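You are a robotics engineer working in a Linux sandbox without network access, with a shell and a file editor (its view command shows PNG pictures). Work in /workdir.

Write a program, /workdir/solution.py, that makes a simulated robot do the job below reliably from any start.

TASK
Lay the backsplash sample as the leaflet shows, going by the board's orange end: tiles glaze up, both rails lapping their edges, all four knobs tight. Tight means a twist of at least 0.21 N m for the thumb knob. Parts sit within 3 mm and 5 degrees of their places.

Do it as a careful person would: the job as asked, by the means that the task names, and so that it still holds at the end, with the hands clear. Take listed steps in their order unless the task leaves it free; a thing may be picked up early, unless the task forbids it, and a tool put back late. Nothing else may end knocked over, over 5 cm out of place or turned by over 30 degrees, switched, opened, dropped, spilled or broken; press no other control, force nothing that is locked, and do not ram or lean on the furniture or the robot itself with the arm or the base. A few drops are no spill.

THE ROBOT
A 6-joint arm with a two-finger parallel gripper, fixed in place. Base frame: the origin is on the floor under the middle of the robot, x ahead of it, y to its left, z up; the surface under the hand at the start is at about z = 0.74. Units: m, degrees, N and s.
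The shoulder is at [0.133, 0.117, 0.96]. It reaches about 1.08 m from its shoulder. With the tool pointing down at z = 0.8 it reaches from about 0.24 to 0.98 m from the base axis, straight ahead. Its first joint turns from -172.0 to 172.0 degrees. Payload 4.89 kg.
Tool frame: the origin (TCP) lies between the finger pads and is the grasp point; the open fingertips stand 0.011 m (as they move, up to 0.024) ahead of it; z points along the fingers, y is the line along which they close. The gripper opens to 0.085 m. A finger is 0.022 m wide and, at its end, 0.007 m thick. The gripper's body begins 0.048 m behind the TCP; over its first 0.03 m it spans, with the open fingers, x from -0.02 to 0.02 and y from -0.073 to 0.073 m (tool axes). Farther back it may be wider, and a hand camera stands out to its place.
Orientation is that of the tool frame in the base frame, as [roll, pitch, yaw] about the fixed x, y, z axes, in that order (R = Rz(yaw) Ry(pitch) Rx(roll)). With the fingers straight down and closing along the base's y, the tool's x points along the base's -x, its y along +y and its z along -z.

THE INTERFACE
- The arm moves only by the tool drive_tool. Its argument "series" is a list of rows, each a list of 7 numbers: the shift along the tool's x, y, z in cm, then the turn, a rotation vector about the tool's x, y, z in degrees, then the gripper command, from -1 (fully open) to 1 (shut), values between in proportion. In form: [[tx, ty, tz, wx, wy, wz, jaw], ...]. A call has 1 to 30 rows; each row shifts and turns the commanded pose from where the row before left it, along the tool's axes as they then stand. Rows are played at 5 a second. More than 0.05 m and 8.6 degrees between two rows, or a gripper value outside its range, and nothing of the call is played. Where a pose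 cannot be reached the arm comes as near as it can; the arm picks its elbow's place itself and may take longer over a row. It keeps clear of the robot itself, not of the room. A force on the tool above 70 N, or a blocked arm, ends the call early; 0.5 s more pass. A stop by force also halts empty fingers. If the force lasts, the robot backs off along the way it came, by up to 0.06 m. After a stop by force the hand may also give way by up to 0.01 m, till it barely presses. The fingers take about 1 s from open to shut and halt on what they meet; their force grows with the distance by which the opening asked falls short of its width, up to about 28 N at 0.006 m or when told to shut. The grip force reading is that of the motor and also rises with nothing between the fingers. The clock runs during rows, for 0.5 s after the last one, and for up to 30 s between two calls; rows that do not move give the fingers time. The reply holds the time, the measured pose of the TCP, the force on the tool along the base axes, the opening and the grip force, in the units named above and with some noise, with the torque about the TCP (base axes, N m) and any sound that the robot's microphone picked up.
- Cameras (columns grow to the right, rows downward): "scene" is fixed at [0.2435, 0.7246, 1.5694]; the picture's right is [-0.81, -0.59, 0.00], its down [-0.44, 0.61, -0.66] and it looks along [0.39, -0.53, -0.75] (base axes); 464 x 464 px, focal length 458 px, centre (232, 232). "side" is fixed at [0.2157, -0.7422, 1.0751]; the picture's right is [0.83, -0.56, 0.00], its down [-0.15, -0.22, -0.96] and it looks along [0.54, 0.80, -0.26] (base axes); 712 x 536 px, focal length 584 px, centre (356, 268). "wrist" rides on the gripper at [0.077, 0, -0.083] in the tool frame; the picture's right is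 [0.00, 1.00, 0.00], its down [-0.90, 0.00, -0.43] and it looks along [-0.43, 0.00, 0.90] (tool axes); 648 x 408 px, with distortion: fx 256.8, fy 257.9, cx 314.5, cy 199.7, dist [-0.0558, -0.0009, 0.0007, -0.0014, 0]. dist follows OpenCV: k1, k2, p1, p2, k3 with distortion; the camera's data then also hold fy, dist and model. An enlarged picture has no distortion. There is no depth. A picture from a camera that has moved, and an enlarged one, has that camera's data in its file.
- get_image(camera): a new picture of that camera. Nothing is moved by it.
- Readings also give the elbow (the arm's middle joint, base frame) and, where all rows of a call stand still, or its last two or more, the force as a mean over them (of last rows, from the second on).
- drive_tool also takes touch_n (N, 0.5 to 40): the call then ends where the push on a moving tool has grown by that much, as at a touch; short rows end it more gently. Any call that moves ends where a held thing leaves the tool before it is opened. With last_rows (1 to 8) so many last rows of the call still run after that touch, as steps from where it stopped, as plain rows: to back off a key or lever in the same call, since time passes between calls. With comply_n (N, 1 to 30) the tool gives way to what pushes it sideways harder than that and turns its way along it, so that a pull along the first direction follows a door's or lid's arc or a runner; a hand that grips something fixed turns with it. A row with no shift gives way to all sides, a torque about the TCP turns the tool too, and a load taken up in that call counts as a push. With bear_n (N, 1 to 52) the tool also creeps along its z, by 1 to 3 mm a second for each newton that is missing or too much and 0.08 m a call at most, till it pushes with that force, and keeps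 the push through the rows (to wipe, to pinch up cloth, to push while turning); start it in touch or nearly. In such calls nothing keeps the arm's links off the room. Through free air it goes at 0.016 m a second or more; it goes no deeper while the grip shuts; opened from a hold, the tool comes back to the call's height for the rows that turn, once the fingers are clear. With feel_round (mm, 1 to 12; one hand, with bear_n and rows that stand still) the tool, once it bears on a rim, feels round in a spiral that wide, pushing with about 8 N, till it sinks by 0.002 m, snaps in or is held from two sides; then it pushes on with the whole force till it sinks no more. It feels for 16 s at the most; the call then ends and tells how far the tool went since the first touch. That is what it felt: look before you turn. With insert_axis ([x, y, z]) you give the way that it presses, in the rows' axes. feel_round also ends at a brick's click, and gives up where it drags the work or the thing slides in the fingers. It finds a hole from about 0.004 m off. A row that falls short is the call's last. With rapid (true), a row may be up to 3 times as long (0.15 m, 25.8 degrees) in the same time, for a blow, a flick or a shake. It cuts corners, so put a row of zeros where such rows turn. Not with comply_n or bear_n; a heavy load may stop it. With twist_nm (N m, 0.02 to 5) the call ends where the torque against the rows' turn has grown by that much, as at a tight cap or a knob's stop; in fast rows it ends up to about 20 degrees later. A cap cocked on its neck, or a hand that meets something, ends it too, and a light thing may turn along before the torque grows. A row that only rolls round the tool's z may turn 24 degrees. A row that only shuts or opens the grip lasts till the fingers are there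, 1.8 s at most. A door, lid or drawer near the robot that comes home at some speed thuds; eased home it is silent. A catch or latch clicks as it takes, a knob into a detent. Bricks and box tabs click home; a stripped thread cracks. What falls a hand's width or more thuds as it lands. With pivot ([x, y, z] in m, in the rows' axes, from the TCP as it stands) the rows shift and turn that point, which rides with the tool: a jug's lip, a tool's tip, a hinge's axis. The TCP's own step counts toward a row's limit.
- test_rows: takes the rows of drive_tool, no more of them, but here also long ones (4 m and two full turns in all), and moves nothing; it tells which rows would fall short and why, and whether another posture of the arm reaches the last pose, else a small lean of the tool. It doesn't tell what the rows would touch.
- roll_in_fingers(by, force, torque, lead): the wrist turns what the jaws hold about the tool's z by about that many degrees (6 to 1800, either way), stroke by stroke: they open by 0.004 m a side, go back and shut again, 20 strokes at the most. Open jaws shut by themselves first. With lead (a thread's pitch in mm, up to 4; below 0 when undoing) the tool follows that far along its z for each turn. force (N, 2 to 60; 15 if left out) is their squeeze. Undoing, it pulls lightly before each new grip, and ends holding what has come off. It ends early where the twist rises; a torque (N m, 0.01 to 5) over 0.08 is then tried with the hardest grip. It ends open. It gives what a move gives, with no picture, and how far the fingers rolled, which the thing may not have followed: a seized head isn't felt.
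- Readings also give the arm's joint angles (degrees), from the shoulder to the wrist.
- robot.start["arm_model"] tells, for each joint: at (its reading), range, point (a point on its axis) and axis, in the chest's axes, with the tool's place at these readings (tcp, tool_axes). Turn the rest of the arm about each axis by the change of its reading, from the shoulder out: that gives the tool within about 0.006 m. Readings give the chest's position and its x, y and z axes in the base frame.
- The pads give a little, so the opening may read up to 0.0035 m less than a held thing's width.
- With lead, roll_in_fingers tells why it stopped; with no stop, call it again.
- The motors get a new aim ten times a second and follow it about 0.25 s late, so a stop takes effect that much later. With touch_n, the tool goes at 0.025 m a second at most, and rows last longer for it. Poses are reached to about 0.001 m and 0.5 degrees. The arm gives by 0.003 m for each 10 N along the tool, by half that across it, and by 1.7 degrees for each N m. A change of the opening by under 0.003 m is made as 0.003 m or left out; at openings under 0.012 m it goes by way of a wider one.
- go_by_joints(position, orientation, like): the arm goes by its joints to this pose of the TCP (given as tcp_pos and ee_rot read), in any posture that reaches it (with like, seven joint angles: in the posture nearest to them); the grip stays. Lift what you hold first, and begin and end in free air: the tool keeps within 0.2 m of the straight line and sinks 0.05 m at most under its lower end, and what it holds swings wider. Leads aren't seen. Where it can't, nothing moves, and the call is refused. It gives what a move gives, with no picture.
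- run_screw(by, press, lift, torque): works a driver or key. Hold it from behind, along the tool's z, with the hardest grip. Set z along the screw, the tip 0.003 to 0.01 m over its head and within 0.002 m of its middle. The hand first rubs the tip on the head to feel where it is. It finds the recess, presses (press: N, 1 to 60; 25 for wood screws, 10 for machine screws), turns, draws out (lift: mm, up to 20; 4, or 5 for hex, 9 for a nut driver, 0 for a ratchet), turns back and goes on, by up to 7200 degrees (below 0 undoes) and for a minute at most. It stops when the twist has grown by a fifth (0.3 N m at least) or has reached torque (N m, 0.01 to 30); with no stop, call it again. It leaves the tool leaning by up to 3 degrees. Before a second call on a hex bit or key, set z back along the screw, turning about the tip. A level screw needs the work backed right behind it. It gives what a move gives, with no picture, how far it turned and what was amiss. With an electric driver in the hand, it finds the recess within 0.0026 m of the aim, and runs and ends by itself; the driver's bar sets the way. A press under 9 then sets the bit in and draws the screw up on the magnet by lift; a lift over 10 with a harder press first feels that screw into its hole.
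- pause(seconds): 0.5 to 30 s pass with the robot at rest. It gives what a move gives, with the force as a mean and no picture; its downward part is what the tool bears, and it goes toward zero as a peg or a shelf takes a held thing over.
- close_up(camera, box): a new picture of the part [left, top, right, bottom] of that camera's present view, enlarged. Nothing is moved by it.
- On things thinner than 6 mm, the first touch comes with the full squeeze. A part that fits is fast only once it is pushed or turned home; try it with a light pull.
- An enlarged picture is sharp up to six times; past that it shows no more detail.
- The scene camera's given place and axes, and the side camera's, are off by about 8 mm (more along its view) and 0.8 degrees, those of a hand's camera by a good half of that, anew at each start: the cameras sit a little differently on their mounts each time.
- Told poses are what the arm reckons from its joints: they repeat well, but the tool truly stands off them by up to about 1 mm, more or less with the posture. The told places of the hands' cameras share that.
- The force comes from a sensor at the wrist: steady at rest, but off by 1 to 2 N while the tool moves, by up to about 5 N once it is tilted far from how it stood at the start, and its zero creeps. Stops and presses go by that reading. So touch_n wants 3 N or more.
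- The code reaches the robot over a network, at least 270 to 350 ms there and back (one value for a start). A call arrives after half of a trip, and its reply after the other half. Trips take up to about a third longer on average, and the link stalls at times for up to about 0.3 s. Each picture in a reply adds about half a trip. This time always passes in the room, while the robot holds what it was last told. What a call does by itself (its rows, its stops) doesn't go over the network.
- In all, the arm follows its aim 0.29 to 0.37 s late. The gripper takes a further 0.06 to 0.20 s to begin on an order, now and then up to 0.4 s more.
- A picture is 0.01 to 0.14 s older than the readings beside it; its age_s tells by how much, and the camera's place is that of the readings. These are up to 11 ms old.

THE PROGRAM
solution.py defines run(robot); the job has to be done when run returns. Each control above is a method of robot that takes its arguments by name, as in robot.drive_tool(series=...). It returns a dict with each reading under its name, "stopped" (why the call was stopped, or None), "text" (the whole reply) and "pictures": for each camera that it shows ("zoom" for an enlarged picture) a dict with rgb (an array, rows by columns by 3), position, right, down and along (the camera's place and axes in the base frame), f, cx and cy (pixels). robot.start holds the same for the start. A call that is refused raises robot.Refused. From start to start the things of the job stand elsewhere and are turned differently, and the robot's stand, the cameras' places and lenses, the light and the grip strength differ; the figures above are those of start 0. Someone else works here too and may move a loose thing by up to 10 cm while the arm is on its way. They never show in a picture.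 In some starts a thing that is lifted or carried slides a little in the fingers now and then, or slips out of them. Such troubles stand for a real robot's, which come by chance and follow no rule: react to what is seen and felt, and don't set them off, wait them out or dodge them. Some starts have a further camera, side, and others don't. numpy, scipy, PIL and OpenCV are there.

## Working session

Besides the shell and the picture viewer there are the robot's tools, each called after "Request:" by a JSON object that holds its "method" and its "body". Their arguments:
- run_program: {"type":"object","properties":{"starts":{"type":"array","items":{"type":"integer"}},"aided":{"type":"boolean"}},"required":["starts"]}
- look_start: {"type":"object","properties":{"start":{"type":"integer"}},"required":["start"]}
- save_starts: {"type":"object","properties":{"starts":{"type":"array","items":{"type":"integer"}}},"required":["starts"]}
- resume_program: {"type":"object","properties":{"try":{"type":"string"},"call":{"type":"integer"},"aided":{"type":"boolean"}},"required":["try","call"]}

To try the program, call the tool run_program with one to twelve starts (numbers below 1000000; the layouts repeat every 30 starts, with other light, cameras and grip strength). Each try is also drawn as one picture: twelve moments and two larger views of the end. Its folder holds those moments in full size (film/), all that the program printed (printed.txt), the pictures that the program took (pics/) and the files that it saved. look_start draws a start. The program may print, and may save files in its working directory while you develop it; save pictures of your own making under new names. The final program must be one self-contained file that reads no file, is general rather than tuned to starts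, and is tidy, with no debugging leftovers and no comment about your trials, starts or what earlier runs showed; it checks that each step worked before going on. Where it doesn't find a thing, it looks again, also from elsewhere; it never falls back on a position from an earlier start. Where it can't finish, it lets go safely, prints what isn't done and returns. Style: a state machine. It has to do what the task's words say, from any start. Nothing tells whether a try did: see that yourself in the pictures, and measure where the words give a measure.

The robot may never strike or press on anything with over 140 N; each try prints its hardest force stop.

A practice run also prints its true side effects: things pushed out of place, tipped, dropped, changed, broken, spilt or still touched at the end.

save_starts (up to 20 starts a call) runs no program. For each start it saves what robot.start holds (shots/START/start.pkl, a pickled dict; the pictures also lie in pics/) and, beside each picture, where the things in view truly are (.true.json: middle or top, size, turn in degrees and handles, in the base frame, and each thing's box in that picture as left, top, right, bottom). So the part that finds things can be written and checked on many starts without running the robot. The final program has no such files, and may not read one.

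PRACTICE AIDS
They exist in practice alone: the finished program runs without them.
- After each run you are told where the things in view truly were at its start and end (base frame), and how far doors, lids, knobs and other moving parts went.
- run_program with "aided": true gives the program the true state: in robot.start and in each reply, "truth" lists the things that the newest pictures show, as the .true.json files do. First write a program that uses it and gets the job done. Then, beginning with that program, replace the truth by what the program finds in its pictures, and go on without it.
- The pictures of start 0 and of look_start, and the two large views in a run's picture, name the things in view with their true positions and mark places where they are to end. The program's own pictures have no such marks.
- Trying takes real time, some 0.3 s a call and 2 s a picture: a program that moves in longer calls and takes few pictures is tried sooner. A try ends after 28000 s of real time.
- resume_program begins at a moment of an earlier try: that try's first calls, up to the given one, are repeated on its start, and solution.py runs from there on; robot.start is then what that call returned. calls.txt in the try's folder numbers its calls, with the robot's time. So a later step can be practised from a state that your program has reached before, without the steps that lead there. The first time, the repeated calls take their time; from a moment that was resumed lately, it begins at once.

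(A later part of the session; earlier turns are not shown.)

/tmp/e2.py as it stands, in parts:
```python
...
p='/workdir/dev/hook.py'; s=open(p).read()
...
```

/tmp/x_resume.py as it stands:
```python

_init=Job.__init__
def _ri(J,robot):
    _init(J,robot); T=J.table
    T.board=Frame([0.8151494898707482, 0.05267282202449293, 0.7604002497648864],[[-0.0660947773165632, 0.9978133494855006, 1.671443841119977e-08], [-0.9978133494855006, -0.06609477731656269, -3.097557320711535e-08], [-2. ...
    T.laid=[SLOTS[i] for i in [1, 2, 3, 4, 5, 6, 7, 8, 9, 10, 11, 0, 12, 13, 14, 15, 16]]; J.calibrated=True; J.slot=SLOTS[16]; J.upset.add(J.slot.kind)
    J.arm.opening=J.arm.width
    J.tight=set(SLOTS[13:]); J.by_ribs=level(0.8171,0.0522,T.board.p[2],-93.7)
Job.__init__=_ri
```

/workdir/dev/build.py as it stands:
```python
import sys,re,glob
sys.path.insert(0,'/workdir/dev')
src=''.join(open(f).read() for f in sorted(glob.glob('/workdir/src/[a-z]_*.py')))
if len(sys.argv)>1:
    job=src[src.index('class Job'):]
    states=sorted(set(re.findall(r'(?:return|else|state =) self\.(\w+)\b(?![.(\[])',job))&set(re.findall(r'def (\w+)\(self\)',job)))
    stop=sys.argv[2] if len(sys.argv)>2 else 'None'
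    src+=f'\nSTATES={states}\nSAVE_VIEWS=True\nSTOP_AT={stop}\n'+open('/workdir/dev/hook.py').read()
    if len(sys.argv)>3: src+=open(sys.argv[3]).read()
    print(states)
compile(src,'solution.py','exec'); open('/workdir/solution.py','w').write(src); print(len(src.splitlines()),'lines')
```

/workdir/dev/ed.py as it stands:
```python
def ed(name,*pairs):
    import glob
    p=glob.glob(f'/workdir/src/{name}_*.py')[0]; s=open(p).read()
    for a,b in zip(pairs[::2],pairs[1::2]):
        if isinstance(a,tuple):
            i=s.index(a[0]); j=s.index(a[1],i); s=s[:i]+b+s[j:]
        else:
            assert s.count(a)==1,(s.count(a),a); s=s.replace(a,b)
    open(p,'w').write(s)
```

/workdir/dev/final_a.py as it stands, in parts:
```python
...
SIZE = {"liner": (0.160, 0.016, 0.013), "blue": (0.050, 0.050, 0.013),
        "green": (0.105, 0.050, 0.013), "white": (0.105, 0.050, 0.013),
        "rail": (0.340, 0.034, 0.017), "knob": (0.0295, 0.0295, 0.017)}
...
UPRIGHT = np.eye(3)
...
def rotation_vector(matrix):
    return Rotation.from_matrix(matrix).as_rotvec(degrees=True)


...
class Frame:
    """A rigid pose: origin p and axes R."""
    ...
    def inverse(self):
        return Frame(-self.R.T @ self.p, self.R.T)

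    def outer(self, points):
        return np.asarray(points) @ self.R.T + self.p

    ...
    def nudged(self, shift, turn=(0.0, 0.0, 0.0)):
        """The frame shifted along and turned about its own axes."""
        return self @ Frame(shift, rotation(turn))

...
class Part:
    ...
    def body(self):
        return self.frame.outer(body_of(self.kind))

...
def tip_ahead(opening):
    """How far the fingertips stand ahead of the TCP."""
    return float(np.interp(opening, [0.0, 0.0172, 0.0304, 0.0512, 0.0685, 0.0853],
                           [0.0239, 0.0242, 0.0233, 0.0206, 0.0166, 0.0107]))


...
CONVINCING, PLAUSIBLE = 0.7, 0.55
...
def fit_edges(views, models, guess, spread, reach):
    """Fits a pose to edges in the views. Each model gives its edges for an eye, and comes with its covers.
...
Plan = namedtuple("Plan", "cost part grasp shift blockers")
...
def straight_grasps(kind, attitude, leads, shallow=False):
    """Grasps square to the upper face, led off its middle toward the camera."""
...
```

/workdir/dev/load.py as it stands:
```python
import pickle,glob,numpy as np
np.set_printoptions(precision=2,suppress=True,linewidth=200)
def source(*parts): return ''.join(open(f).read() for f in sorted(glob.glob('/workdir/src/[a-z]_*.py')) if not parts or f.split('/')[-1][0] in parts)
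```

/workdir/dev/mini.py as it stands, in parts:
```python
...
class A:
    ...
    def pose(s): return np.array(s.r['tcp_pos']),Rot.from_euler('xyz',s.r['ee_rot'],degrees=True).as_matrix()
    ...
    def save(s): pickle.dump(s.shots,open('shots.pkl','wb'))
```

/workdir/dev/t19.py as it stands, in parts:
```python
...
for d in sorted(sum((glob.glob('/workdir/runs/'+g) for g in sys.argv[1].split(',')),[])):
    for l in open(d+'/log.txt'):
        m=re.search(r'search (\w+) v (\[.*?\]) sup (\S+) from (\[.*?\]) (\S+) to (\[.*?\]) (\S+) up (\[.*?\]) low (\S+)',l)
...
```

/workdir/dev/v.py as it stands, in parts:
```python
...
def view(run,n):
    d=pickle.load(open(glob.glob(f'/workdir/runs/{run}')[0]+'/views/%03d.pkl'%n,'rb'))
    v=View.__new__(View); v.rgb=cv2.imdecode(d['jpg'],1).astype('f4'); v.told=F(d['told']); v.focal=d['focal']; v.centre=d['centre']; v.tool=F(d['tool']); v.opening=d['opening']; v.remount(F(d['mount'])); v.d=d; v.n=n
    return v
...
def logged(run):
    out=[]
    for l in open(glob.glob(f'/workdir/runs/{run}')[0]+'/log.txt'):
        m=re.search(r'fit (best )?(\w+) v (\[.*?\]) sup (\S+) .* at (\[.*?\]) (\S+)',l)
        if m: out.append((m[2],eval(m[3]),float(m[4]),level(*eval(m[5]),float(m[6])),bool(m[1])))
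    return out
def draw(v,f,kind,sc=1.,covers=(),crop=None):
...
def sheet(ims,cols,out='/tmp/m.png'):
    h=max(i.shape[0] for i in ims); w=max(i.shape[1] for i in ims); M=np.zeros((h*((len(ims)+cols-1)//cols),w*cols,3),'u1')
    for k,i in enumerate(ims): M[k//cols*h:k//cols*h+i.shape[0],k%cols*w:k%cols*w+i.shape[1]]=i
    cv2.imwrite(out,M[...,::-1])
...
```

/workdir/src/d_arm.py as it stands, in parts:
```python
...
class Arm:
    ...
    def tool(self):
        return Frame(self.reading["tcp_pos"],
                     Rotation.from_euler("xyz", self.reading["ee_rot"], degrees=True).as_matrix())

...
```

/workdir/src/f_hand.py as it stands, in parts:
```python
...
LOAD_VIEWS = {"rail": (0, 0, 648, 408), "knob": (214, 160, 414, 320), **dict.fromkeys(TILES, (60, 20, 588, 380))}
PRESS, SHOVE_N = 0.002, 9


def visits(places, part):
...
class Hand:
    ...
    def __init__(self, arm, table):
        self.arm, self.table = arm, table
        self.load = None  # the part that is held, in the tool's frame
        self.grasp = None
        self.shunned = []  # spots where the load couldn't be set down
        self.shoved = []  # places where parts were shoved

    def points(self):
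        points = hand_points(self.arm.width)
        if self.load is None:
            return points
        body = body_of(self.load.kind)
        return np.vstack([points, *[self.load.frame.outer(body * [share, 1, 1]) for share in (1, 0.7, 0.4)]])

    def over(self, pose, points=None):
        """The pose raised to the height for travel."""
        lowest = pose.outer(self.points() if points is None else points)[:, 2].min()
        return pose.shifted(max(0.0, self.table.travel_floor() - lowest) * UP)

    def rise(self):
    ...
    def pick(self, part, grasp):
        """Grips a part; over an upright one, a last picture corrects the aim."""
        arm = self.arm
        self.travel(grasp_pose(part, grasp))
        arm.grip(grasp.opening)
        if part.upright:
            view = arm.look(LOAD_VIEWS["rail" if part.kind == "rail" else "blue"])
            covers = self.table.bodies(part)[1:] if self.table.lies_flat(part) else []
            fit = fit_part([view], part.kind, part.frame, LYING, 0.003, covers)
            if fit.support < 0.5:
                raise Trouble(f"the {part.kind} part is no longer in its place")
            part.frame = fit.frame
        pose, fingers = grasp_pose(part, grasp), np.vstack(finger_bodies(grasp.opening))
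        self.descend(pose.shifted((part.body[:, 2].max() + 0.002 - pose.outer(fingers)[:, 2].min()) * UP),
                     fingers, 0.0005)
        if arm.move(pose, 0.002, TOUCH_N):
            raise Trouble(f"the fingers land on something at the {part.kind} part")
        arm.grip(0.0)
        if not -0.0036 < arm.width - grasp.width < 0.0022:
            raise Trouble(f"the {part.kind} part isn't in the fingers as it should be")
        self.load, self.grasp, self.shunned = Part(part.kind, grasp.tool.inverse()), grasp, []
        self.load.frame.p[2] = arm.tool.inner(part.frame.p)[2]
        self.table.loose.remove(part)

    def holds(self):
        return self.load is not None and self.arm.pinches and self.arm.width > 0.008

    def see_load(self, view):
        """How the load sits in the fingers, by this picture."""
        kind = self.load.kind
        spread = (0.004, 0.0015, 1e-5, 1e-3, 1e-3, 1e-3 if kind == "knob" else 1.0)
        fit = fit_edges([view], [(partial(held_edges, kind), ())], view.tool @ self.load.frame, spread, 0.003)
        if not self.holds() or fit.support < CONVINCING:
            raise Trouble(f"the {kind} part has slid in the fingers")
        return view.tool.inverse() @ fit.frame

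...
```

```bash
cd /workdir && python - <<'E'
import glob
from PIL import Image,ImageDraw
fs=sorted(glob.glob('/workdir/runs/027_start253/pics/*_zoom.png'),key=lambda p:int(p.split('/')[-1].split('_')[0]))
sel=[f for f in fs if 600<=int(f.split('/')[-1].split('_')[0])<=631 or 646<=int(f.split('/')[-1].split('_')[0])<=652]
print([f.split('/')[-1][:3] for f in sel])
M=Image.new('RGB',(4*400,252*((len(sel)+3)//4)))
for i,f in enumerate(sel):
    im=Image.open(f).convert('RGB').resize((400,252)); ImageDraw.Draw(im).text((4,4),f.split('/')[-1][:3],fill=(255,255,0)); M.paste(im,(i%4*400,i//4*252))
M.save('/tmp/s253.png')
E
grep -n "" runs/027_start253/calls.txt | sed -n '545,585p' | cut -d: -f2 | tr '\n' ';' | cut -c1-1300
```

```text
['600', '602', '604', '607', '609', '611', '613', '615', '618', '624', '631', '647', '649', '652']
545 1167.0 s close_up;546 1170.0 s drive_tool;547 1170.3 s close_up;548 1175.0 s drive_tool;549 1175.3 s close_up;550 1178.3 s drive_tool;551 1178.6 s close_up;552 1183.3 s drive_tool;553 1183.6 s close_up;554 1186.5 s drive_tool;555 1186.9 s close_up;556 1190.6 s drive_tool;557 1191.0 s close_up;558 1196.3 s drive_tool;559 1196.6 s close_up;560 1214.2 s drive_tool;561 1216.4 s drive_tool;562 1216.8 s close_up;563 1219.3 s drive_tool;564 1221.0 s drive_tool;565 1223.3 s drive_tool;566 1225.2 s drive_tool;567 1231.0 s drive_tool;568 1231.3 s close_up;569 1233.5 s drive_tool;570 1239.8 s drive_tool;571 1241.8 s drive_tool;572 1244.4 s drive_tool;573 1248.0 s drive_tool;574 1248.3 s close_up;575 1251.9 s drive_tool;576 1252.2 s close_up;577 1255.8 s drive_tool;578 1256.1 s close_up;579 1259.0 s drive_tool;580 1259.3 s close_up;581 1262.7 s drive_tool;582 1263.0 s close_up;583 1266.4 s drive_tool;584 1266.7 s close_up;585 1270.1 s drive_tool;
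```

View /tmp/s253.png

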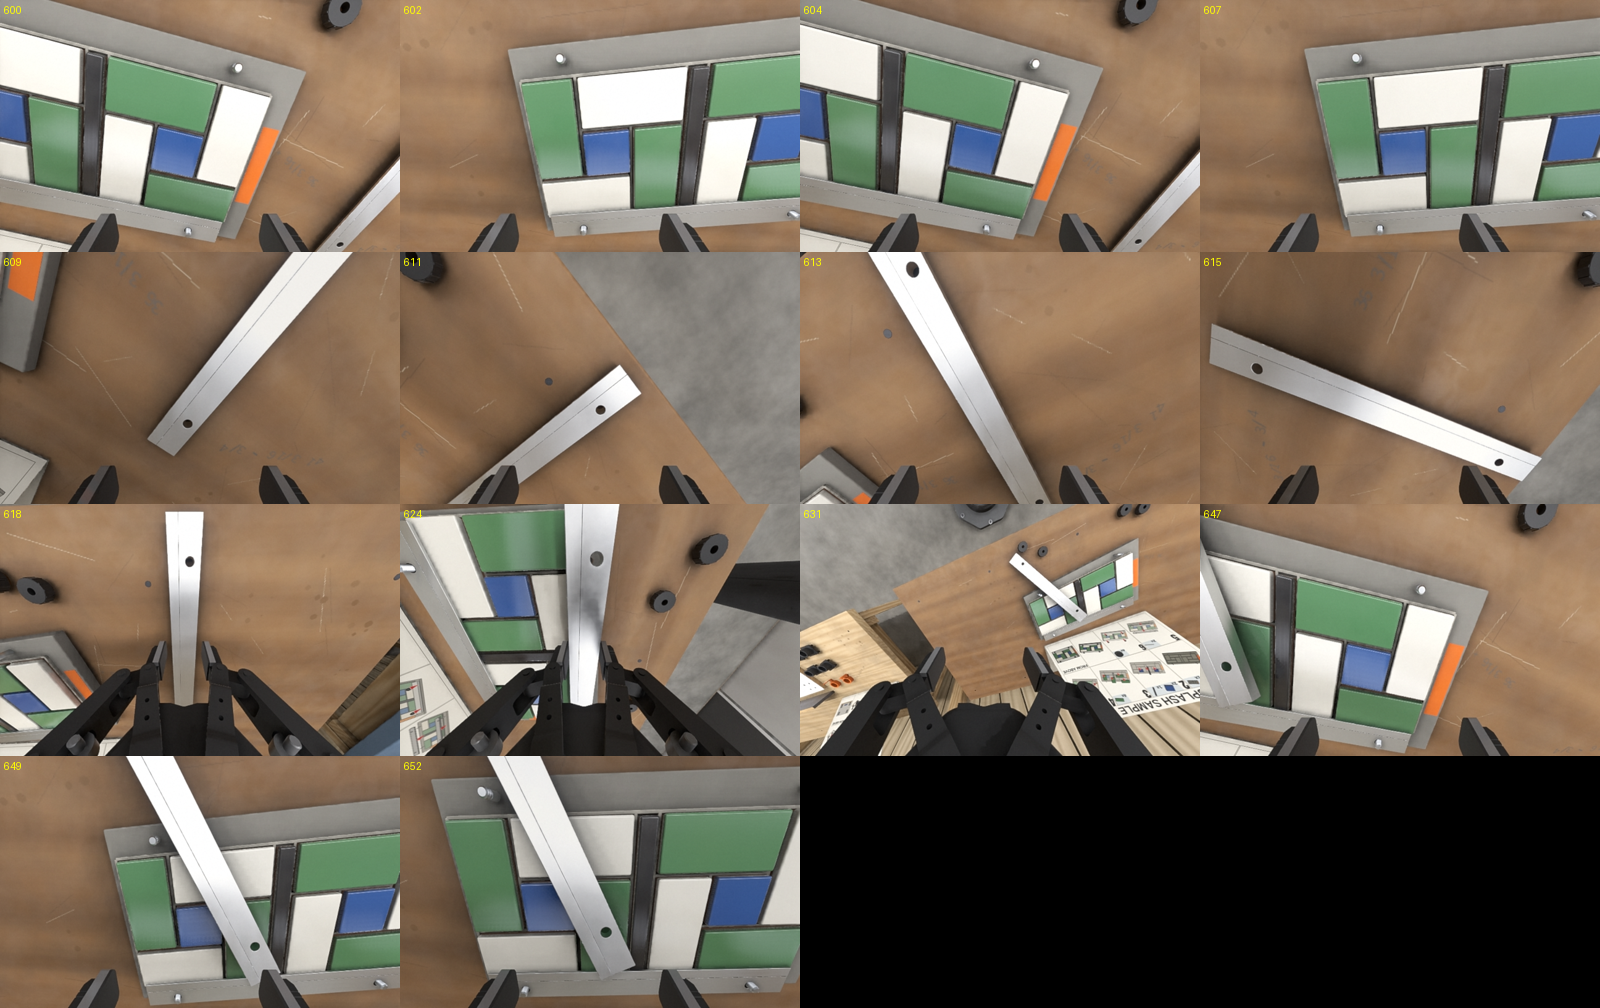

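```bash
cd /workdir && grep -B3 "has slid" runs/0{18,19,20,21,22,23,24,25,26}_start*/log.txt 2>/dev/null | grep "fit \|slid" | sed 's/runs\///; s/\/log.txt//' | cut -c1-150 | tail -50; cat dev/mkresume.py; sed -n 1,40p dev/hook.py | cut -c1-220
```

```text
019_start132-  521.4     fit green v [49] sup 0.69 d [1.95, 0.2, -0.0] [-0.0, -0.0, 0.02] at [0.7833, 0.0589, 0.808] 92.9
019_start132:  521.4 TROUBLE align the green part has slid in the fingers w 0.05
019_start132-  945.6     fit board v [93] sup 1.00 d [0.71, 0.01, -0.0] [0.0, 0.0, 0.02] at [0.8419, -0.006, 0.7601] -87.3
019_start132-  958.5     fit white v [94] sup 0.65 d [0.21, -0.69, 0.0] [0.0, -0.0, 0.49] at [0.9031, -0.1238, 0.7797] 93.0
019_start132:  958.5 TROUBLE align the white part has slid in the fingers w 0.05
019_start132- 1063.9     fit white v [109] sup 0.58 d [0.72, 0.36, 0.0] [0.0, 0.0, 0.67] at [0.9042, -0.1245, 0.8093] -86.9
019_start132: 1063.9 TROUBLE align the white part has slid in the fingers w 0.05
019_start146-  296.9     fit board v [31] sup 1.00 d [-0.14, 0.08, 0.0] [-0.0, 0.0, 0.02] at [0.6559, 0.1049, 0.76] -91.0
019_start146-  308.2     fit green v [32] sup 0.68 d [0.08, -0.08, 0.0] [0.0, 0.0, -0.01] at [0.7132, 0.2245, 0.7795] 89.0
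019_start146:  308.2 TROUBLE align the green part has slid in the fingers w 0.05
019_start146- 1348.4     fit board v [153] sup 1.00 d [-0.0, -0.01, 0.0] [-0.0, 0.0, 0.0] at [0.6558, 0.1046, 0.76] -91.0
019_start146- 1370.0     fit rail v [154] sup 0.37 d [-1.96, -0.72, -0.0] [-0.0, 0.0, -0.66] at [0.5625, 0.1085, 0.8065] -91.6
019_start146: 1370.0 TROUBLE align the rail part has slid in the fingers w 0.0373
022_start123-  231.4     fit blue v [32] sup 0.46 d [1.12, 3.05, -0.0] [-0.0, -0.0, -0.07] at [0.6946, 0.0045, 0.8079] 89.2
022_start123:  231.4 TROUBLE align the blue part has slid in the fingers w 0.05
022_start123-  588.9     fit green v [76] sup 0.64 d [-0.67, -0.55, 0.0] [-0.0, -0.0, 0.58] at [0.6432, -0.0245, 0.8084] 89.9
022_start123:  588.9 TROUBLE align the green part has slid in the fingers w 0.05
022_start132-  711.2     fit white v [61] sup 0.66 d [0.34, 0.31, 0.0] [-0.0, -0.0, -0.03] at [0.8071, 0.1409, 0.8072] -177.3
022_start132:  711.2 TROUBLE align the white part has slid in the fingers w 0.05
022_start142- 1975.1     fit knob v [141] sup 0.24 d [-3.18, -0.26, -0.0] [-0.0, 0.0, 0.0] at [0.9535, 0.0097, 0.8181] -23.9
022_start142: 1975.1 TROUBLE align the knob part has slid in the fingers w 0.0273
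022_start146-  260.6     fit blue v [26] sup 0.48 d [0.66, 1.24, -0.0] [0.0, -0.0, -0.01] at [0.6536, 0.012, 0.8088] 89.2
022_start146:  260.6 TROUBLE align the blue part has slid in the fingers w 0.05
022_start148-  627.5     fit green v [67] sup 0.59 d [1.43, -0.87, -0.0] [-0.0, -0.0, 0.2] at [0.7598, -0.0517, 0.8069] -176.5
022_start148:  627.5 TROUBLE align the green part has slid in the fingers w 0.05
022_start148- 1155.3     fit rail v [120] sup 0.66 d [-0.28, -1.07, 0.0] [-0.0, -0.0, 1.83] at [0.8294, -0.0109, 0.8121] 96.9
022_start148: 1155.3 TROUBLE align the rail part has slid in the fingers w 0.0351
023_start152- 1008.5     fit green v [115] sup 0.59 d [-1.6, 1.33, -0.0] [0.0, 0.0, -0.04] at [0.7573, 0.0963, 0.8094] 92.0
023_start152: 1008.5 TROUBLE align the green part has slid in the fingers w 0.05
023_start161- 1014.7     fit blue v [132] sup 0.50 d [-2.83, 1.21, -0.0] [0.0, 0.0, -0.12] at [0.719, -0.0044, 0.8097] -0.0
023_start161: 1014.7 TROUBLE align the blue part has slid in the fingers w 0.0501
023_start161- 1115.5     fit blue v [147] sup 0.64 d [-2.76, -0.95, -0.0] [-0.0, -0.0, -0.01] at [0.719, -0.0065, 0.8085] 0.1
023_start161: 1115.5 TROUBLE align the blue part has slid in the fingers w 0.0501
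023_start161- 1296.2     fit green v [167] sup 0.67 d [-0.09, -0.14, -0.0] [0.0, 0.0, -0.23] at [0.7766, 0.2085, 0.8072] 89.7
023_start161: 1296.2 TROUBLE align the green part has slid in the fingers w 0.0501
023_start161- 1962.5     fit white v [245] sup 0.69 d [-1.8, 0.89, -0.0] [0.0, -0.0, -0.04] at [0.6947, 0.2365, 0.8074] -0.6
023_start161: 1962.5 TROUBLE align the white part has slid in the fingers w 0.0501
023_start165-  825.6     fit green v [101] sup 0.74 d [1.29, 0.59, 0.0] [0.0, 0.0, 0.18] at [0.7796, 0.1057, 0.7829] 173.2
023_start165-  828.0     fit green v [102] sup 0.64 d [1.41, -0.92, 0.0] [-0.0, -0.0, 0.12] at [0.7795, 0.1071, 0.8086] 173.2
023_start165:  828.0 TROUBLE align the green part has slid in the fingers w 0.0502
023_start167- 2379.5     fit knob v [282] sup 0.60 d [-0.77, 1.47, -0.0] [0.0, 0.0, 0.0] at [0.5914, 0.0735, 0.8169] 72.3
023_start167: 2379.5 TROUBLE align the knob part has slid in the fingers w 0.0273
025_start208- 1238.1     fit white v [142] sup 0.67 d [0.93, 1.22, 0.0] [0.0, -0.0, -0.04] at [0.6946, 0.1287, 0.8044] -176.6
025_start208: 1238.1 TROUBLE align the white part has slid in the fingers w 0.05
025_start208- 1898.7     fit board v [221] sup 1.00 d [0.0, 0.21, -0.0] [0.0, -0.0, -0.04] at [0.7318, -0.0162, 0.7604] -86.6
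025_start208- 1920.3     fit rail v [222] sup 0.35 d [-1.67, 1.56, 0.0] [0.0, -0.0, 1.64] at [0.8222, -0.0121, 0.8073] 94.8
025_start208: 1920.3 TROUBLE align the rail part has slid in the fingers w 0.0375
026_start237-  915.8     fit board v [103] sup 0.98 d [0.41, 0.11, 0.0] [-0.0, 0.0, 0.04] at [0.7634, -0.0163, 0.7596] -95.1
026_start237-  932.2     fit green v [104] sup 0.61 d [-1.12, -0.81, 0.0] [-0.0, -0.0, 0.46] at [0.8286, 0.1001, 0.7822] -94.6
026_start237:  932.2 TROUBLE align the green part has slid in the fingers w 0.05
# mkresume.py RUN VIEW [extra code]: writes /tmp/x_resume.py, which restores the job's memory from a saved view
import sys,pickle,glob,numpy as np
d=pickle.load(open(glob.glob(f'/workdir/runs/{sys.argv[1]}')[0]+'/views/%03d.pkl'%int(sys.argv[2]),'rb'))
fr=lambda f:f'Frame({f[0].tolist()},{f[1].tolist()})'
open('/tmp/x_resume.py','w').write(f'''
_init=Job.__init__
def _ri(J,robot):
    _init(J,robot); T=J.table
    T.board={fr(d['board'])}; T.leaflet={fr(d['leaflet'])}; T.z={float(d['z'])}; J.arm.mount={fr(d['mount'])}
    T.laid=[SLOTS[i] for i in {d['laid']}]; J.calibrated=True; J.slot=SLOTS[{d['slot']}]; J.upset.add(J.slot.kind)
    J.arm.opening=J.arm.width
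    {sys.argv[3] if len(sys.argv)>3 else ''}
Job.__init__=_ri
''')


# ======================= DEV HOOK =======================
import pickle, time as _time, traceback, os
_LOG=open('log.txt','w'); _J=[None]; _N=[0]; _KEEP=[]
def _log(*a):
    t=_J[0].arm.reading['time_s'] if _J[0] else 0
    print('%7.1f'%t,*a,file=_LOG,flush=True)
def _r(v,n=1): return np.round(np.asarray(v,float),n).tolist()
def _wrap(owner,name,after):
    f=getattr(owner,name) if not isinstance(owner,dict) else owner[name]
    def g(*a,**k):
        r=f(*a,**k); after(r,*a,**k); return r
    g.__name__=name
    if isinstance(owner,dict): owner[name]=g
    else: setattr(owner,name,g)
_depth=[0]
def _fit(r,views,kind,guess,spread,reach,covers=()):
    if _depth[0]: return
    d=guess.inverse()@r.frame
    _log('    fit',kind,'v',[v.n for v in views],'sup %.2f'%r.support,'d',_r(d.p*1000,2),_r(rotation_vector(d.R),2),'at',_r(r.frame.p,4),'%.1f'%r.frame.angle)
_wrap(globals(),'fit_part',_fit)
_bf=best_fit
def best_fit(views,part,covers):
    _depth[0]+=1; r=_bf(views,part,covers); _depth[0]-=1; _fit(r,views,'best '+part.kind,part.frame,None,0); return r
_sp=search_pose
def search_pose(views,part,T):
    _depth[0]+=1; r=_sp(views,part,T); z=T.z; _depth[0]-=1; p=Part(part.kind,r.frame)
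    _log('    search',part.kind,'v',[v.n for v in views],'sup %.2f'%r.support,'from',_r(part.top.p,3),round(part.top.angle),'to',_r(p.top.p,4),'%.1f'%p.top.angle,'up',_r(p.frame.R[2],2),'low %.1f'%(1000*(p.body[:,2].min(
def _fe(r,views,models,guess,spread,reach):
    model=models[0][0]
    if model is board_edges: _fit(r,views,'board',guess,spread,reach)
    elif getattr(model,'func',None) is held_edges: _fit(r,views,_J[0].hand.load.kind,guess,spread,reach)
_wrap(globals(),'fit_edges',_fe)
_wrap(globals(),'fit_mount',lambda r,*a:_log('    mount sup %.2f'%r[0].support,_r(r[0].frame.p,4),'%.2f'%r[0].frame.angle,_r(r[1].p*1000),_r(rotation_vector(r[1].R),2)))
def _look(v,arm,box):
    v.n=_N[0]; _N[0]+=1
    if SAVE_VIEWS:
        os.makedirs('views',exist_ok=True)
        J=_J[0]; T=J.table; fr=lambda f: None if f is None else (f.p,f.R)
```

```bash
cd /workdir && cat > /tmp/tilt.py <<'E'
import sys; sys.path.insert(0,'/workdir/dev')
from v import *
C=[('019_start146',154),('022_start148',120),('025_start208',222),('019_start132',49),('019_start132',94),('019_start132',109),('019_start146',32),('022_start123',32),('022_start123',76),('022_start132',61),('022_start146',26),('022_start148',67),('023_start152',115),('023_start161',132),('023_start161',167),('023_start161',245),('025_start208',142),('026_start237',104),('022_start142',141),('023_start167',282)]
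def tilt(v,kind,held):
    pad=Frame([0,0,tip_ahead(v.opening)-.004],UPRIGHT); out=[]
    for a in range(-24,25,4):
        g=v.tool@pad.nudged(np.zeros(3),[0,a,0])@pad.inverse()@held
        f=fit_edges([v],[(partial(held_edges,kind),())],g,(.004,.0015,.002,3,3,1.5),.004)
        out.append((f.support,a,f.frame))
    return sorted(out,key=lambda o:-o[0])
ims=[]
for run,n in C:
    v=view(run,n); k,_,s,f,_=[x for x in logged(run) if n in x[1] and x[0]!='board'][0]
    held=v.tool.inverse()@f; o=tilt(v,k,held); b=o[0][2]; d=f.inverse()@b
    print(run,n,k,s,'->','%.2f'%o[0][0],np.round(d.p*1e3,1),np.round(rotation_vector(d.R),1),'drop %.1f'%(1e3*(Part(k,f).body[:,2].min()-Part(k,b).body[:,2].min())),[(round(x[0],2),round(rotation_vector((f.inverse()@x[2]).R)[1],1)) for x in o[1:3]])
    if k=='rail': ims.append(draw(v,b,k,.7))
sheet(ims,3)
E
OMP_NUM_THREADS=1 python /tmp/tilt.py | sed 's/np.float64//g'
```

```text
019_start146 154 rail 0.37 -> 0.90 [ 1.4  3.1 -8.3] [ 2.5 -5.7 -3.5] drop 25.7 [(0.88, (-7.3)), (0.85, (-8.9))]
022_start148 120 rail 0.66 -> 1.00 [-0.9 -0.7 -2. ] [-1.4 -3.1  0.6] drop 11.3 [(1.0, (-3.7)), (1.0, (-4.3))]
025_start208 222 rail 0.35 -> 0.85 [  1.2  -3.3 -11.5] [-4.1 -6.9  2.2] drop 31.9 [(0.79, (-8.7)), (0.78, (3.3))]
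019_start132 49 green 0.69 -> 0.99 [-6.7  0.   0.1] [ 0.   0.3 -0.1] drop 0.2 [(0.92, (-3.5)), (0.92, (-4.0))]
019_start132 94 white 0.65 -> 1.00 [ 0.2  0.5 -3.2] [-0.1 -5.1 -0.5] drop 7.8 [(1.0, (-4.8)), (1.0, (-4.6))]
019_start132 109 white 0.58 -> 1.00 [-0.1 -0.6 -3. ] [ 0.   5.4 -0.7] drop 7.9 [(1.0, (5.1)), (1.0, (4.9))]
019_start146 32 green 0.68 -> 1.00 [ 0.1 -0.2  0.4] [0.5 1.4 0.2] drop 1.1 [(1.0, (0.9)), (1.0, (-0.1))]
022_start123 32 blue 0.46 -> 1.00 [-1.4 -2.  -4.9] [-1.5  0.4 -0.3] drop 5.7 [(1.0, (0.5)), (0.97, (0.5))]
022_start123 76 green 0.64 -> 0.93 [-1.1  0.5  0. ] [-0.1 -5.6 -0.7] drop 5.0 [(0.93, (-5.9)), (0.93, (-6.1))]
022_start132 61 white 0.66 -> 1.00 [-0.6 -0.7 -3.4] [-0.1  0.1 -0.1] drop 3.6 [(1.0, (-0.1)), (1.0, (-0.3))]
022_start146 26 blue 0.48 -> 1.00 [-1.1 -1.1 -2.8] [-0.9  0.1 -0.2] drop 3.3 [(1.0, (-0.1)), (1.0, (-0.1))]
022_start148 67 green 0.59 -> 1.00 [-0.6  0.8 -3.6] [0.3 0.3 0.1] drop 4.0 [(1.0, (0.1)), (1.0, (-0.1))]
023_start152 115 green 0.59 -> 0.93 [ 1.  -1.3 -4.3] [-2.2 -1.9 -0.2] drop 7.0 [(0.92, (-2.5)), (0.88, (-8.8))]
023_start161 132 blue 0.5 -> 1.00 [ 2.3 -0.8 -4.5] [-0.2 -1.7  0.2] drop 5.4 [(1.0, (-1.1)), (1.0, (-0.5))]
023_start161 167 green 0.67 -> 0.99 [-0.1  0.1 -0.7] [0.6 1.7 0.2] drop 2.5 [(0.98, (2.0)), (0.97, (1.2))]
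023_start161 245 white 0.69 -> 1.00 [ 1.1 -0.8 -4.4] [-0.4  0.5 -0. ] drop 5.0 [(0.96, (0.8)), (0.84, (-6.8))]
025_start208 142 white 0.67 -> 1.00 [-0.9 -0.7 -3.8] [-0.3  0.2 -0.1] drop 4.1 [(1.0, (0.0)), (1.0, (-0.2))]
026_start237 104 green 0.61 -> 0.99 [-0.7  0.8 -2.4] [-0.2 -4.7 -0.5] drop 6.7 [(0.98, (-4.9)), (0.98, (-2.2))]
022_start142 141 knob 0.24 -> 0.74 [5.6 1.4 0.6] [-13.   22.1   0. ] drop 1.8 [(0.69, (13.8)), (0.63, (16.8))]
023_start167 282 knob 0.6 -> 0.77 [ 1.3 -2.2 -0.3] [22.6 13.  -0. ] drop 2.7 [(0.76, (11.9)), (0.74, (7.4))]
```

View /tmp/m.png

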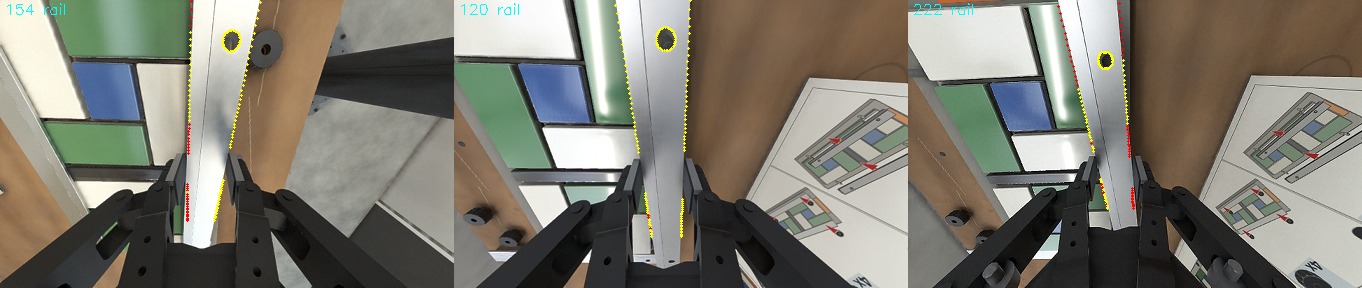

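```bash
cd /workdir && for r in 019_start146 022_start148 025_start208; do echo == $r; grep -B8 -A12 "rail part has slid" runs/$r/log.txt | grep -v "cpu\|loose" | cut -c1-150; done; sed -n '40,200p' dev/hook.py | cut -c1-200 | tail -32
```

```text
== 019_start146
 1331.7     fit rail v [152] sup 1.00 d [-0.27, 0.11, 0.0] [0.0, -0.0, -0.11] at [0.6549, 0.3444, 0.757] 179.9
 1339.5     settle [-0.16, 0.16, 0.05] max 0.36
 1343.5     picked rail [40.0, -0.0, 16.8] up [0.0, 0.0, 1.0] w 0.0344 [-40.0, 0.0, 17.5]
 1343.5 align 12 rail call 632
 1348.4     fit rail v [153] sup 0.74 d [-0.14, 0.16, 0.0] [-0.0, -0.0, -1.39] at [0.5691, 0.1055, 0.8117] -94.8
 1348.4     fit board v [153] sup 1.00 d [-0.0, -0.01, 0.0] [-0.0, 0.0, 0.0] at [0.6558, 0.1046, 0.76] -91.0
 1370.0     settle [-0.54, 0.32, -0.04] max 0.97
 1370.0     fit rail v [154] sup 0.37 d [-1.96, -0.72, -0.0] [-0.0, 0.0, -0.66] at [0.5625, 0.1085, 0.8065] -91.6
 1370.0 TROUBLE align the rail part has slid in the fingers w 0.0373
 1370.0 recover 12 rail call 648
 1377.5     STOP stopped in row 3: the held thing left the tool; the commanded pose is now the measured one [-0.1, -0.6, -0.1] [0.8174, 0.0759, 0.8195
 1379.0 TROUBLE recover stopped in row 3: the held thing left the tool; the commanded pose is now the measured one w 0.0
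 1379.0 recover 12 rail call 651
 1381.0 survey 12 rail call 652
 1414.6 find_board 12 rail call 669
 1414.6 measure_board 12 rail call 669
 1425.7     fit board v [163, 164] sup 0.99 d [-3.29, 0.68, 0.0] [0.0, 0.0, -0.92] at [0.6555, 0.1044, 0.76] -90.9
 1425.7     fit board v [163, 164] sup 0.99 d [-0.25, -0.01, 0.0] [0.0, 0.0, -0.01] at [0.6555, 0.1046, 0.76] -90.9
 1425.7 map_parts 12 rail call 673
== 022_start148
 1136.7     plan rail [0.705, 0.244, 0.757] 0.021 [40.0, -0.0, 14.3] None []
 1136.7 approach 11 rail call 535
 1136.7 pick 11 rail call 535
 1141.9     fit rail v [119] sup 1.00 d [-0.29, 0.03, 0.0] [0.0, -0.0, -0.05] at [0.7055, 0.2441, 0.7567] 180.0
 1146.4     settle [-0.35, 0.18, 0.45] max 0.51
 1150.5     picked rail [40.0, -0.0, 14.3] up [0.0, 0.0, 1.0] w 0.0344 [-40.0, 0.0, 14.6]
 1150.5 align 11 rail call 542
 1155.3     fit rail v [120] sup 0.66 d [-0.28, -1.07, 0.0] [-0.0, -0.0, 1.83] at [0.8294, -0.0109, 0.8121] 96.9
 1155.3 TROUBLE align the rail part has slid in the fingers w 0.0351
 1155.3 recover 11 rail call 544
 1167.4     feel 1.14 xy [-0.3, -0.6] F [-0.1, 1.8, -0.2] T [-0.36, -0.02, 0.01]
 1170.9 survey 11 rail call 550
 1203.3 find_board 11 rail call 567
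 1203.3 measure_board 11 rail call 567
 1214.2     fit board v [129, 130] sup 1.00 d [-1.38, 1.29, 0.0] [0.0, 0.0, 0.46] at [0.7326, -0.0162, 0.7597] -86.5
 1214.2     fit board v [129, 130] sup 1.00 d [-0.01, -0.01, 0.0] [0.0, 0.0, -0.0] at [0.7326, -0.0161, 0.7597] -86.5
 1214.2 map_parts 11 rail call 571
 1214.2 choose 11 rail call 571
 1214.2 review 11 rail call 571
 1222.3     fit board v [131, 132] sup 1.00 d [0.15, 0.0, 0.0] [0.0, 0.0, 0.04] at [0.7326, -0.0163, 0.7597] -86.5
== 025_start208
 1885.1     fit rail v [220] sup 1.00 d [-0.34, -0.0, -0.0] [0.0, 0.0, -0.03] at [0.7425, 0.2437, 0.7574] 179.2
 1889.7     settle [0.1, -0.09, -0.15] max 0.30
 1893.9     picked rail [40.0, -0.0, 14.3] up [0.0, 0.0, 1.0] w 0.0345 [-40.0, 0.0, 15.1]
 1893.9 align 11 rail call 803
 1898.7     fit rail v [221] sup 0.80 d [2.06, -0.5, 0.0] [-0.0, -0.0, 1.79] at [0.8274, -0.0083, 0.8135] 97.1
 1898.7     fit board v [221] sup 1.00 d [0.0, 0.21, -0.0] [0.0, -0.0, -0.04] at [0.7318, -0.0162, 0.7604] -86.6
 1920.3     settle [-0.0, 0.36, 0.39] max 0.65
 1920.3     fit rail v [222] sup 0.35 d [-1.67, 1.56, 0.0] [0.0, -0.0, 1.64] at [0.8222, -0.0121, 0.8073] 94.8
 1920.3 TROUBLE align the rail part has slid in the fingers w 0.0375
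 1920.3 recover 11 rail call 819
 1932.5     feel 4.06 xy [-0.7, 0.2] F [-0.2, 1.0, -1.2] T [-0.27, -0.07, 0.02]
 1936.1 survey 11 rail call 825
 1968.9 find_board 11 rail call 842
 1968.9 measure_board 11 rail call 842
 1980.2     fit board v [231, 232] sup 0.99 d [-1.5, 1.85, -0.0] [-0.0, 0.0, -0.52] at [0.7316, -0.0165, 0.7604] -86.5
 1980.2     fit board v [231, 232] sup 1.00 d [-0.06, 0.01, -0.0] [-0.0, 0.0, -0.01] at [0.7316, -0.0165, 0.7604] -86.5
 1980.2 map_parts 11 rail call 846
 1980.2 choose 11 rail call 846
 1980.2 review 11 rail call 846
 1988.4     fit board v [233, 234] sup 1.00 d [-0.01, -0.01, 0.0] [-0.0, 0.0, 0.02] at [0.7316, -0.0165, 0.7604] -86.5
    def g(self):
        _S[0]=name; _log(name,SLOTS.index(self.slot),self.slot.kind,'call',_C[0]); t=_time.process_time()
        try:
            r=f(self)
            if STOP_AT and STOP_AT(self): print('dev stop'); return None
            return r
        except Trouble as e:
            _log('TROUBLE',name,e,'w',self.arm.width); raise
        finally:
            t=_time.process_time()-t
            if t>3: _log('    cpu %.1f'%t)
    g.__name__=name; setattr(Job,name,g)
for _n in [n for n,f in vars(Job).items() if callable(f) and n in STATES]: _state(_n)
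_C=[0]
class _Robot:
    def __init__(s,r): s._r=r; s.start=r.start; s.Refused=r.Refused
    def __getattr__(s,n):
        f=getattr(s._r,n)
        def g(**k):
            _C[0]+=1; r=f(**k)
            if r.get('stopped') and 'as was asked' not in r['stopped']: _log('    STOP',r['stopped'],r.get('contact_force'),r.get('tcp_pos'))
            for key in r:
                if 'out of reach' in key: _log('    SHORT',r[key],r.get('tcp_pos'),r.get('ee_rot'))
            if r.get('sound') or 'thud' in r['text'] or 'crack' in r['text']: _log('    SOUND',[l for l in r['text'].split('\n') if 'sound' in l or 'thud' in l or 'crack' in l])
            return r
        return g
def run(robot):
    _J[0]=J=Job(_Robot(robot))
    try: J.run()
    except Exception:
        _log(traceback.format_exc()); print(traceback.format_exc()[-600:])
    _log('END laid',len(J.table.laid),'tight',len(J.tight),'board',_r(J.table.board.p,4) if J.table.board is not None else None)
```

```bash
cd /workdir && for f in runs/02[0-6]_start*/log.txt; do awk '/^ *[0-9.]+ [a-z_]+ [0-9]+ /{st=$2} st=="align"&&/fit rail/{for(i=1;i<=NF;i++) if($i=="sup") print $(i+1)}' $f; done | sort | uniq -c | tr '\n' ';'; echo; sed -n '41,48p' dev/hook.py | cut -c1-420; grep -n "pick 11 rail\|align 11 rail" runs/025_start208/log.txt; sed -n '803,806p' runs/025_start208/calls.txt;  sed -n '542,545p' runs/022_start148/calls.txt; grep -n "def _rp\|picked" dev/hook.py | cut -c1-200
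```

```text
      1 0.35;      2 0.66;      1 0.80;      2 0.87;      1 0.93;      1 0.94;      1 0.95;      1 0.96;      1 0.98;      6 0.99;    107 1.00;
        pickle.dump(dict(jpg=cv2.imencode('.png',v.rgb.astype('u1'))[1],told=fr(v.told),focal=v.focal,centre=v.centre,tool=fr(v.tool),opening=v.opening,mount=fr(arm.mount),
            board=fr(T.board),leaflet=fr(T.leaflet),z=T.z,outline=T.outline,laid=[SLOTS.index(s) for s in T.laid],loose=[(p.kind,fr(p.frame)) for p in T.loose],slot=SLOTS.index(J.slot),
            load=None if J.hand.load is None else (J.hand.load.kind,fr(J.hand.load.frame)),state=_S[0]),open('views/%03d.pkl'%v.n,'wb'))
_wrap(Arm,'look',_look)
_wrap(Arm,'feel_down',lambda r,arm,pose,*a:_log('    feel',None if r is None else round(r*1000,2),'xy',_r((arm.tool.p-pose.p)[:2]*1000),'F',arm.reading['contact_force'],'T',arm.reading['wrist_torque']))
def _st(r,arm,pose,points,tol):
    e=arm.tool.outer(points)-pose.outer(points); _log('    settle',_r(e.mean(0)*1000,2),'max %.2f'%(np.linalg.norm(e[:,:2],axis=1).max()*1000))
_wrap(Arm,'settle',_st)
529: 1588.6 pick 11 rail call 693
533: 1601.1 align 11 rail call 699
553: 1689.7 pick 11 rail call 730
583: 1763.0 pick 11 rail call 754
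587: 1791.4 align 11 rail call 761
622: 1866.5 pick 11 rail call 796
626: 1893.9 align 11 rail call 803
672: 2031.4 pick 11 rail call 866
676: 2053.2 align 11 rail call 873
803 1893.9 s drive_tool
804 1898.7 s drive_tool
805 1899.0 s close_up
806 1900.9 s drive_tool
542 1150.5 s drive_tool
543 1155.3 s drive_tool
544 1155.7 s close_up
545 1157.8 s drive_tool
50:_wrap(Hand,'pick',lambda r,h,p,g:_log('    picked',p.kind,_r(g.tool.p*1000),'up',_r(g.attitude[:,2]),'w',h.arm.width,_r(h.load.frame.p*1000)))
```

```bash
cd /workdir && cp -r src src_bak9 && python - <<'E'
import sys; sys.path.insert(0,'dev')
from ed import ed
ed('f','PRESS, SHOVE_N = 0.002, 9\n','PRESS, SHOVE_N = 0.002, 9\nSAG = 0.1  # a part that has slid in the fingers may hang lower by this share of its length\n',
'''        self.grasp = None
''','''        self.grasp, self.sag = None, 0.0
''',
'''        lowest = pose.outer(self.points() if points is None else points)[:, 2].min()
''','''        lowest = pose.outer(self.points() if points is None else points)[:, 2].min()
        lowest -= 0.0 if self.load is None else self.sag
''',
'''        self.load, self.grasp, self.shunned = Part(part.kind, grasp.tool.inverse()), grasp, []
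''','''        self.load, self.grasp, self.sag, self.shunned = Part(part.kind, grasp.tool.inverse()), grasp, 0.0, []
''',
'''        if not self.holds() or fit.support < CONVINCING:
''','''        if not self.holds() or fit.support < (0.85 if kind == "rail" else CONVINCING):
            self.sag = SAG * SIZE[kind][0]
''')
E
python - <<'E'
import pickle,subprocess
d=pickle.load(open('/workdir/runs/025_start208/views/221.pkl','rb'))
fr=lambda f:f'Frame({f[0].tolist()},{f[1].tolist()})'
extra=(f"T.outline=np.float32({d['outline'].tolist()}); T.loose=[{','.join(f'Part({k!r},{fr(f)})' for k,f in d['loose'])}]; J.by_ribs=T.board; J.arm.opening=0.0; "
 f"J.hand.load=Part('rail',{fr(d['load'][1])}); J.hand.grasp=straight_grasps('rail',UPRIGHT,(0.04,))[0]; J.plan=Plan(0,J.hand.load,None,None,[]); "
 "_sv=J.survey; J.survey=lambda: (delattr(J,'survey'),J.align)[1]")
subprocess.run(['python','dev/mkresume.py','025_start208','221',extra],cwd='/workdir')
E
python dev/build.py dev "lambda J: len(J.table.laid)>=12" /tmp/x_resume.py | tail -1
```

```text
2094 lines
```

Request:
{"method": "resume_program", "body": {"try": "025_start208", "call": 804}}

```text
start 208: the program ran to its end; ended at 2067 s after 73 calls; force stops 0; side effects: splash rail is still touched; picture: runs/028_start208/film.png
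truly, at the start (base frame, m): tile sample board middle [0.732, -0.006, 0.764], turned -86.0 degrees; black liner tile middle [0.548, -0.012, 0.746], turned 158.0 degrees; blue square tile middle [0.91, 0.341, 0.746], turned 46.0 degrees; green long tile middle [0.599, 0.364, 0.746], turned 167.0 degrees; green long tile middle [0.586, 0.512, 0.746], turned -118.0 degrees; white long tile middle [0.728, 0.335, 0.746], turned 6.0 degrees; white long tile middle [0.718, 0.444, 0.746], turned -94.0 degrees; blue square tile middle [0.919, -0.346, 0.746], turned 103.0 degrees; white long tile middle [0.62, -0.34, 0.746], turned -94.0 degrees; white long tile middle [0.597, -0.473, 0.746], turned 77.0 degrees; green long tile middle [0.731, -0.373, 0.746], turned 11.0 degrees; green long tile middle [0.845, -0.478, 0.746], turned 12.0 degrees; edge rail middle [0.705, 0.244, 0.748], turned 180.0 degrees; edge rail middle [0.689, -0.239, 0.748], turned 0.0 degrees; thumb knob middle [0.54, 0.17, 0.748], turned -68.0 degrees; thumb knob middle [0.536, 0.107, 0.748], turned -40.0 degrees
truly, at the end (base frame, m): tile sample board middle [0.732, -0.006, 0.764], turned -86.0 degrees; black liner tile middle [0.733, -0.016, 0.766], turned -87.0 degrees; blue square tile middle [0.727, 0.077, 0.766], turned 3.0 degrees; green long tile middle [0.762, -0.052, 0.766], turned -177.0 degrees; green long tile middle [0.779, 0.108, 0.766], turned 93.0 degrees; white long tile middle [0.681, -0.086, 0.766], turned -87.0 degrees; white long tile middle [0.757, 0.023, 0.766], turned -176.0 degrees; blue square tile middle [0.738, -0.108, 0.766], turned 93.0 degrees; white long tile middle [0.795, -0.133, 0.766], turned 93.0 degrees; white long tile middle [0.696, 0.13, 0.766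], turned -176.0 degrees; green long tile middle [0.674, 0.046, 0.766], turned 94.0 degrees; green long tile middle [0.713, -0.165, 0.766], turned 3.0 degrees; edge rail middle [0.824, -0.01, 0.768], turned 94.0 degrees; edge rail middle [0.689, -0.239, 0.748], turned 0.0 degrees; thumb knob middle [0.54, 0.17, 0.748], turned -68.0 degrees; thumb knob middle [0.536, 0.107, 0.748], turned -40.0 degrees
align: the rail part has slid in the fingers
dev stop
```

```bash
cd /workdir && grep -v "fit \(blue\|green\|white\|liner\)\|cpu\|loose\|choose\|make_plan\|approach" runs/028_start208/log.txt | cut -c1-150 | head -40; python dev/build.py; awk 'length>120' solution.py; diff solution.py dev/final_a.py; cp solution.py dev/final_b.py
```

```text
 1898.7 align 11 rail call 0
 1900.2     fit rail v [0] sup 0.34 d [0.82, -0.23, 0.0] [-0.0, -0.0, -0.17] at [0.8241, -0.0098, 0.8126] 93.3
 1900.2 TROUBLE align the rail part has slid in the fingers w 0.0365
 1900.2 recover 11 rail call 2
 1914.5     feel 4.26 xy [-0.5, -0.9] F [-0.5, 0.9, -0.6] T [-0.11, -0.11, -0.02]
 1918.1 survey 11 rail call 8
 1950.8 find_board 11 rail call 25
 1950.8 measure_board 11 rail call 25
 1962.1     fit board v [9, 10] sup 1.00 d [-1.47, 1.32, 0.0] [0.0, 0.0, -0.49] at [0.7317, -0.0164, 0.7604] -86.5
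 1962.1     fit board v [9, 10] sup 1.00 d [-0.01, 0.02, 0.0] [-0.0, 0.0, -0.01] at [0.7317, -0.0164, 0.7604] -86.5
 1962.1 map_parts 11 rail call 29
 1962.1 review 11 rail call 29
 1970.4     fit board v [11, 12] sup 1.00 d [-0.09, 0.04, 0.0] [0.0, 0.0, -0.01] at [0.7317, -0.0163, 0.7604] -86.5
 1970.4     plan rail [0.9, -0.008, 0.757] 0.025 [40.0, -0.0, 14.3] None []
 1970.4 inspect 11 rail call 33
 1987.0     search rail v [13, 14, 15, 16] sup 0.95 from [0.9, -0.008, 0.757] 90 to [0.8992, -0.0062, 0.7574] 89.9 up [-0.0, -0.0, 1.0] low -0.0
 1987.0     plan rail [0.899, -0.006, 0.757] 0.025 [40.0, -0.0, 14.3] None []
 1987.0 pick 11 rail call 41
 2006.4     fit rail v [17] sup 1.00 d [-0.23, -0.3, -0.0] [0.0, 0.0, 0.0] at [0.8995, -0.0064, 0.7574] 89.9
 2009.4     settle [0.12, 0.2, -0.25] max 0.38
 2013.6     picked rail [40.0, -0.0, 14.3] up [0.0, 0.0, 1.0] w 0.0345 [-40.0, 0.0, 13.8]
 2013.6 align 11 rail call 47
 2016.8     fit rail v [18] sup 1.00 d [0.18, -0.0, -0.0] [0.0, -0.0, -0.11] at [0.8233, -0.01, 0.8118] 93.2
 2016.8     fit board v [18] sup 1.00 d [-0.0, 0.09, -0.0] [0.0, -0.0, -0.01] at [0.7318, -0.0163, 0.7604] -86.5
 2027.0     settle [-0.15, -0.03, 0.14] max 0.38
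 2027.0     fit rail v [19] sup 1.00 d [-0.29, -0.01, -0.0] [0.0, -0.0, -0.02] at [0.8235, -0.011, 0.807] 93.4
 2027.0 lower 11 rail call 56
 2032.7     feel 0.43 xy [0.2, -0.3] F [-0.7, 1.4, -0.8] T [-0.37, -0.12, 0.02]
 2035.7 check 11 rail call 60
 2046.1     fit rail v [20, 21] sup 0.97 d [-1.32, 0.12, 0.0] [-0.0, 0.0, 0.13] at [0.8236, -0.012, 0.7774] 93.6
 2058.5     feel -0.5 xy [-0.4, 0.3] F [0.2, 0.6, -0.5] T [-0.1, -0.06, 0.02]
 2066.6     feel -0.4 xy [-0.2, -0.0] F [-0.3, 0.8, -0.7] T [-0.09, -0.1, 0.02]
 2066.6 END laid 12 tight 0 board [0.7318, -0.0163, 0.7604]
1992 lines
1335d1334
< SAG = 0.1  # a part that has slid in the fingers may hang lower by this share of its length
1350c1349
<         self.grasp, self.sag = None, 0.0
---
>         self.grasp = None
1364d1362
<         lowest -= 0.0 if self.load is None else self.sag
1434c1432
<         self.load, self.grasp, self.sag, self.shunned = Part(part.kind, grasp.tool.inverse()), grasp, 0.0, []
---
>         self.load, self.grasp, self.shunned = Part(part.kind, grasp.tool.inverse()), grasp, []
1446,1447c1444
<         if not self.holds() or fit.support < (0.85 if kind == "rail" else CONVINCING):
<             self.sag = SAG * SIZE[kind][0]
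---
>         if not self.holds() or fit.support < CONVINCING:
```

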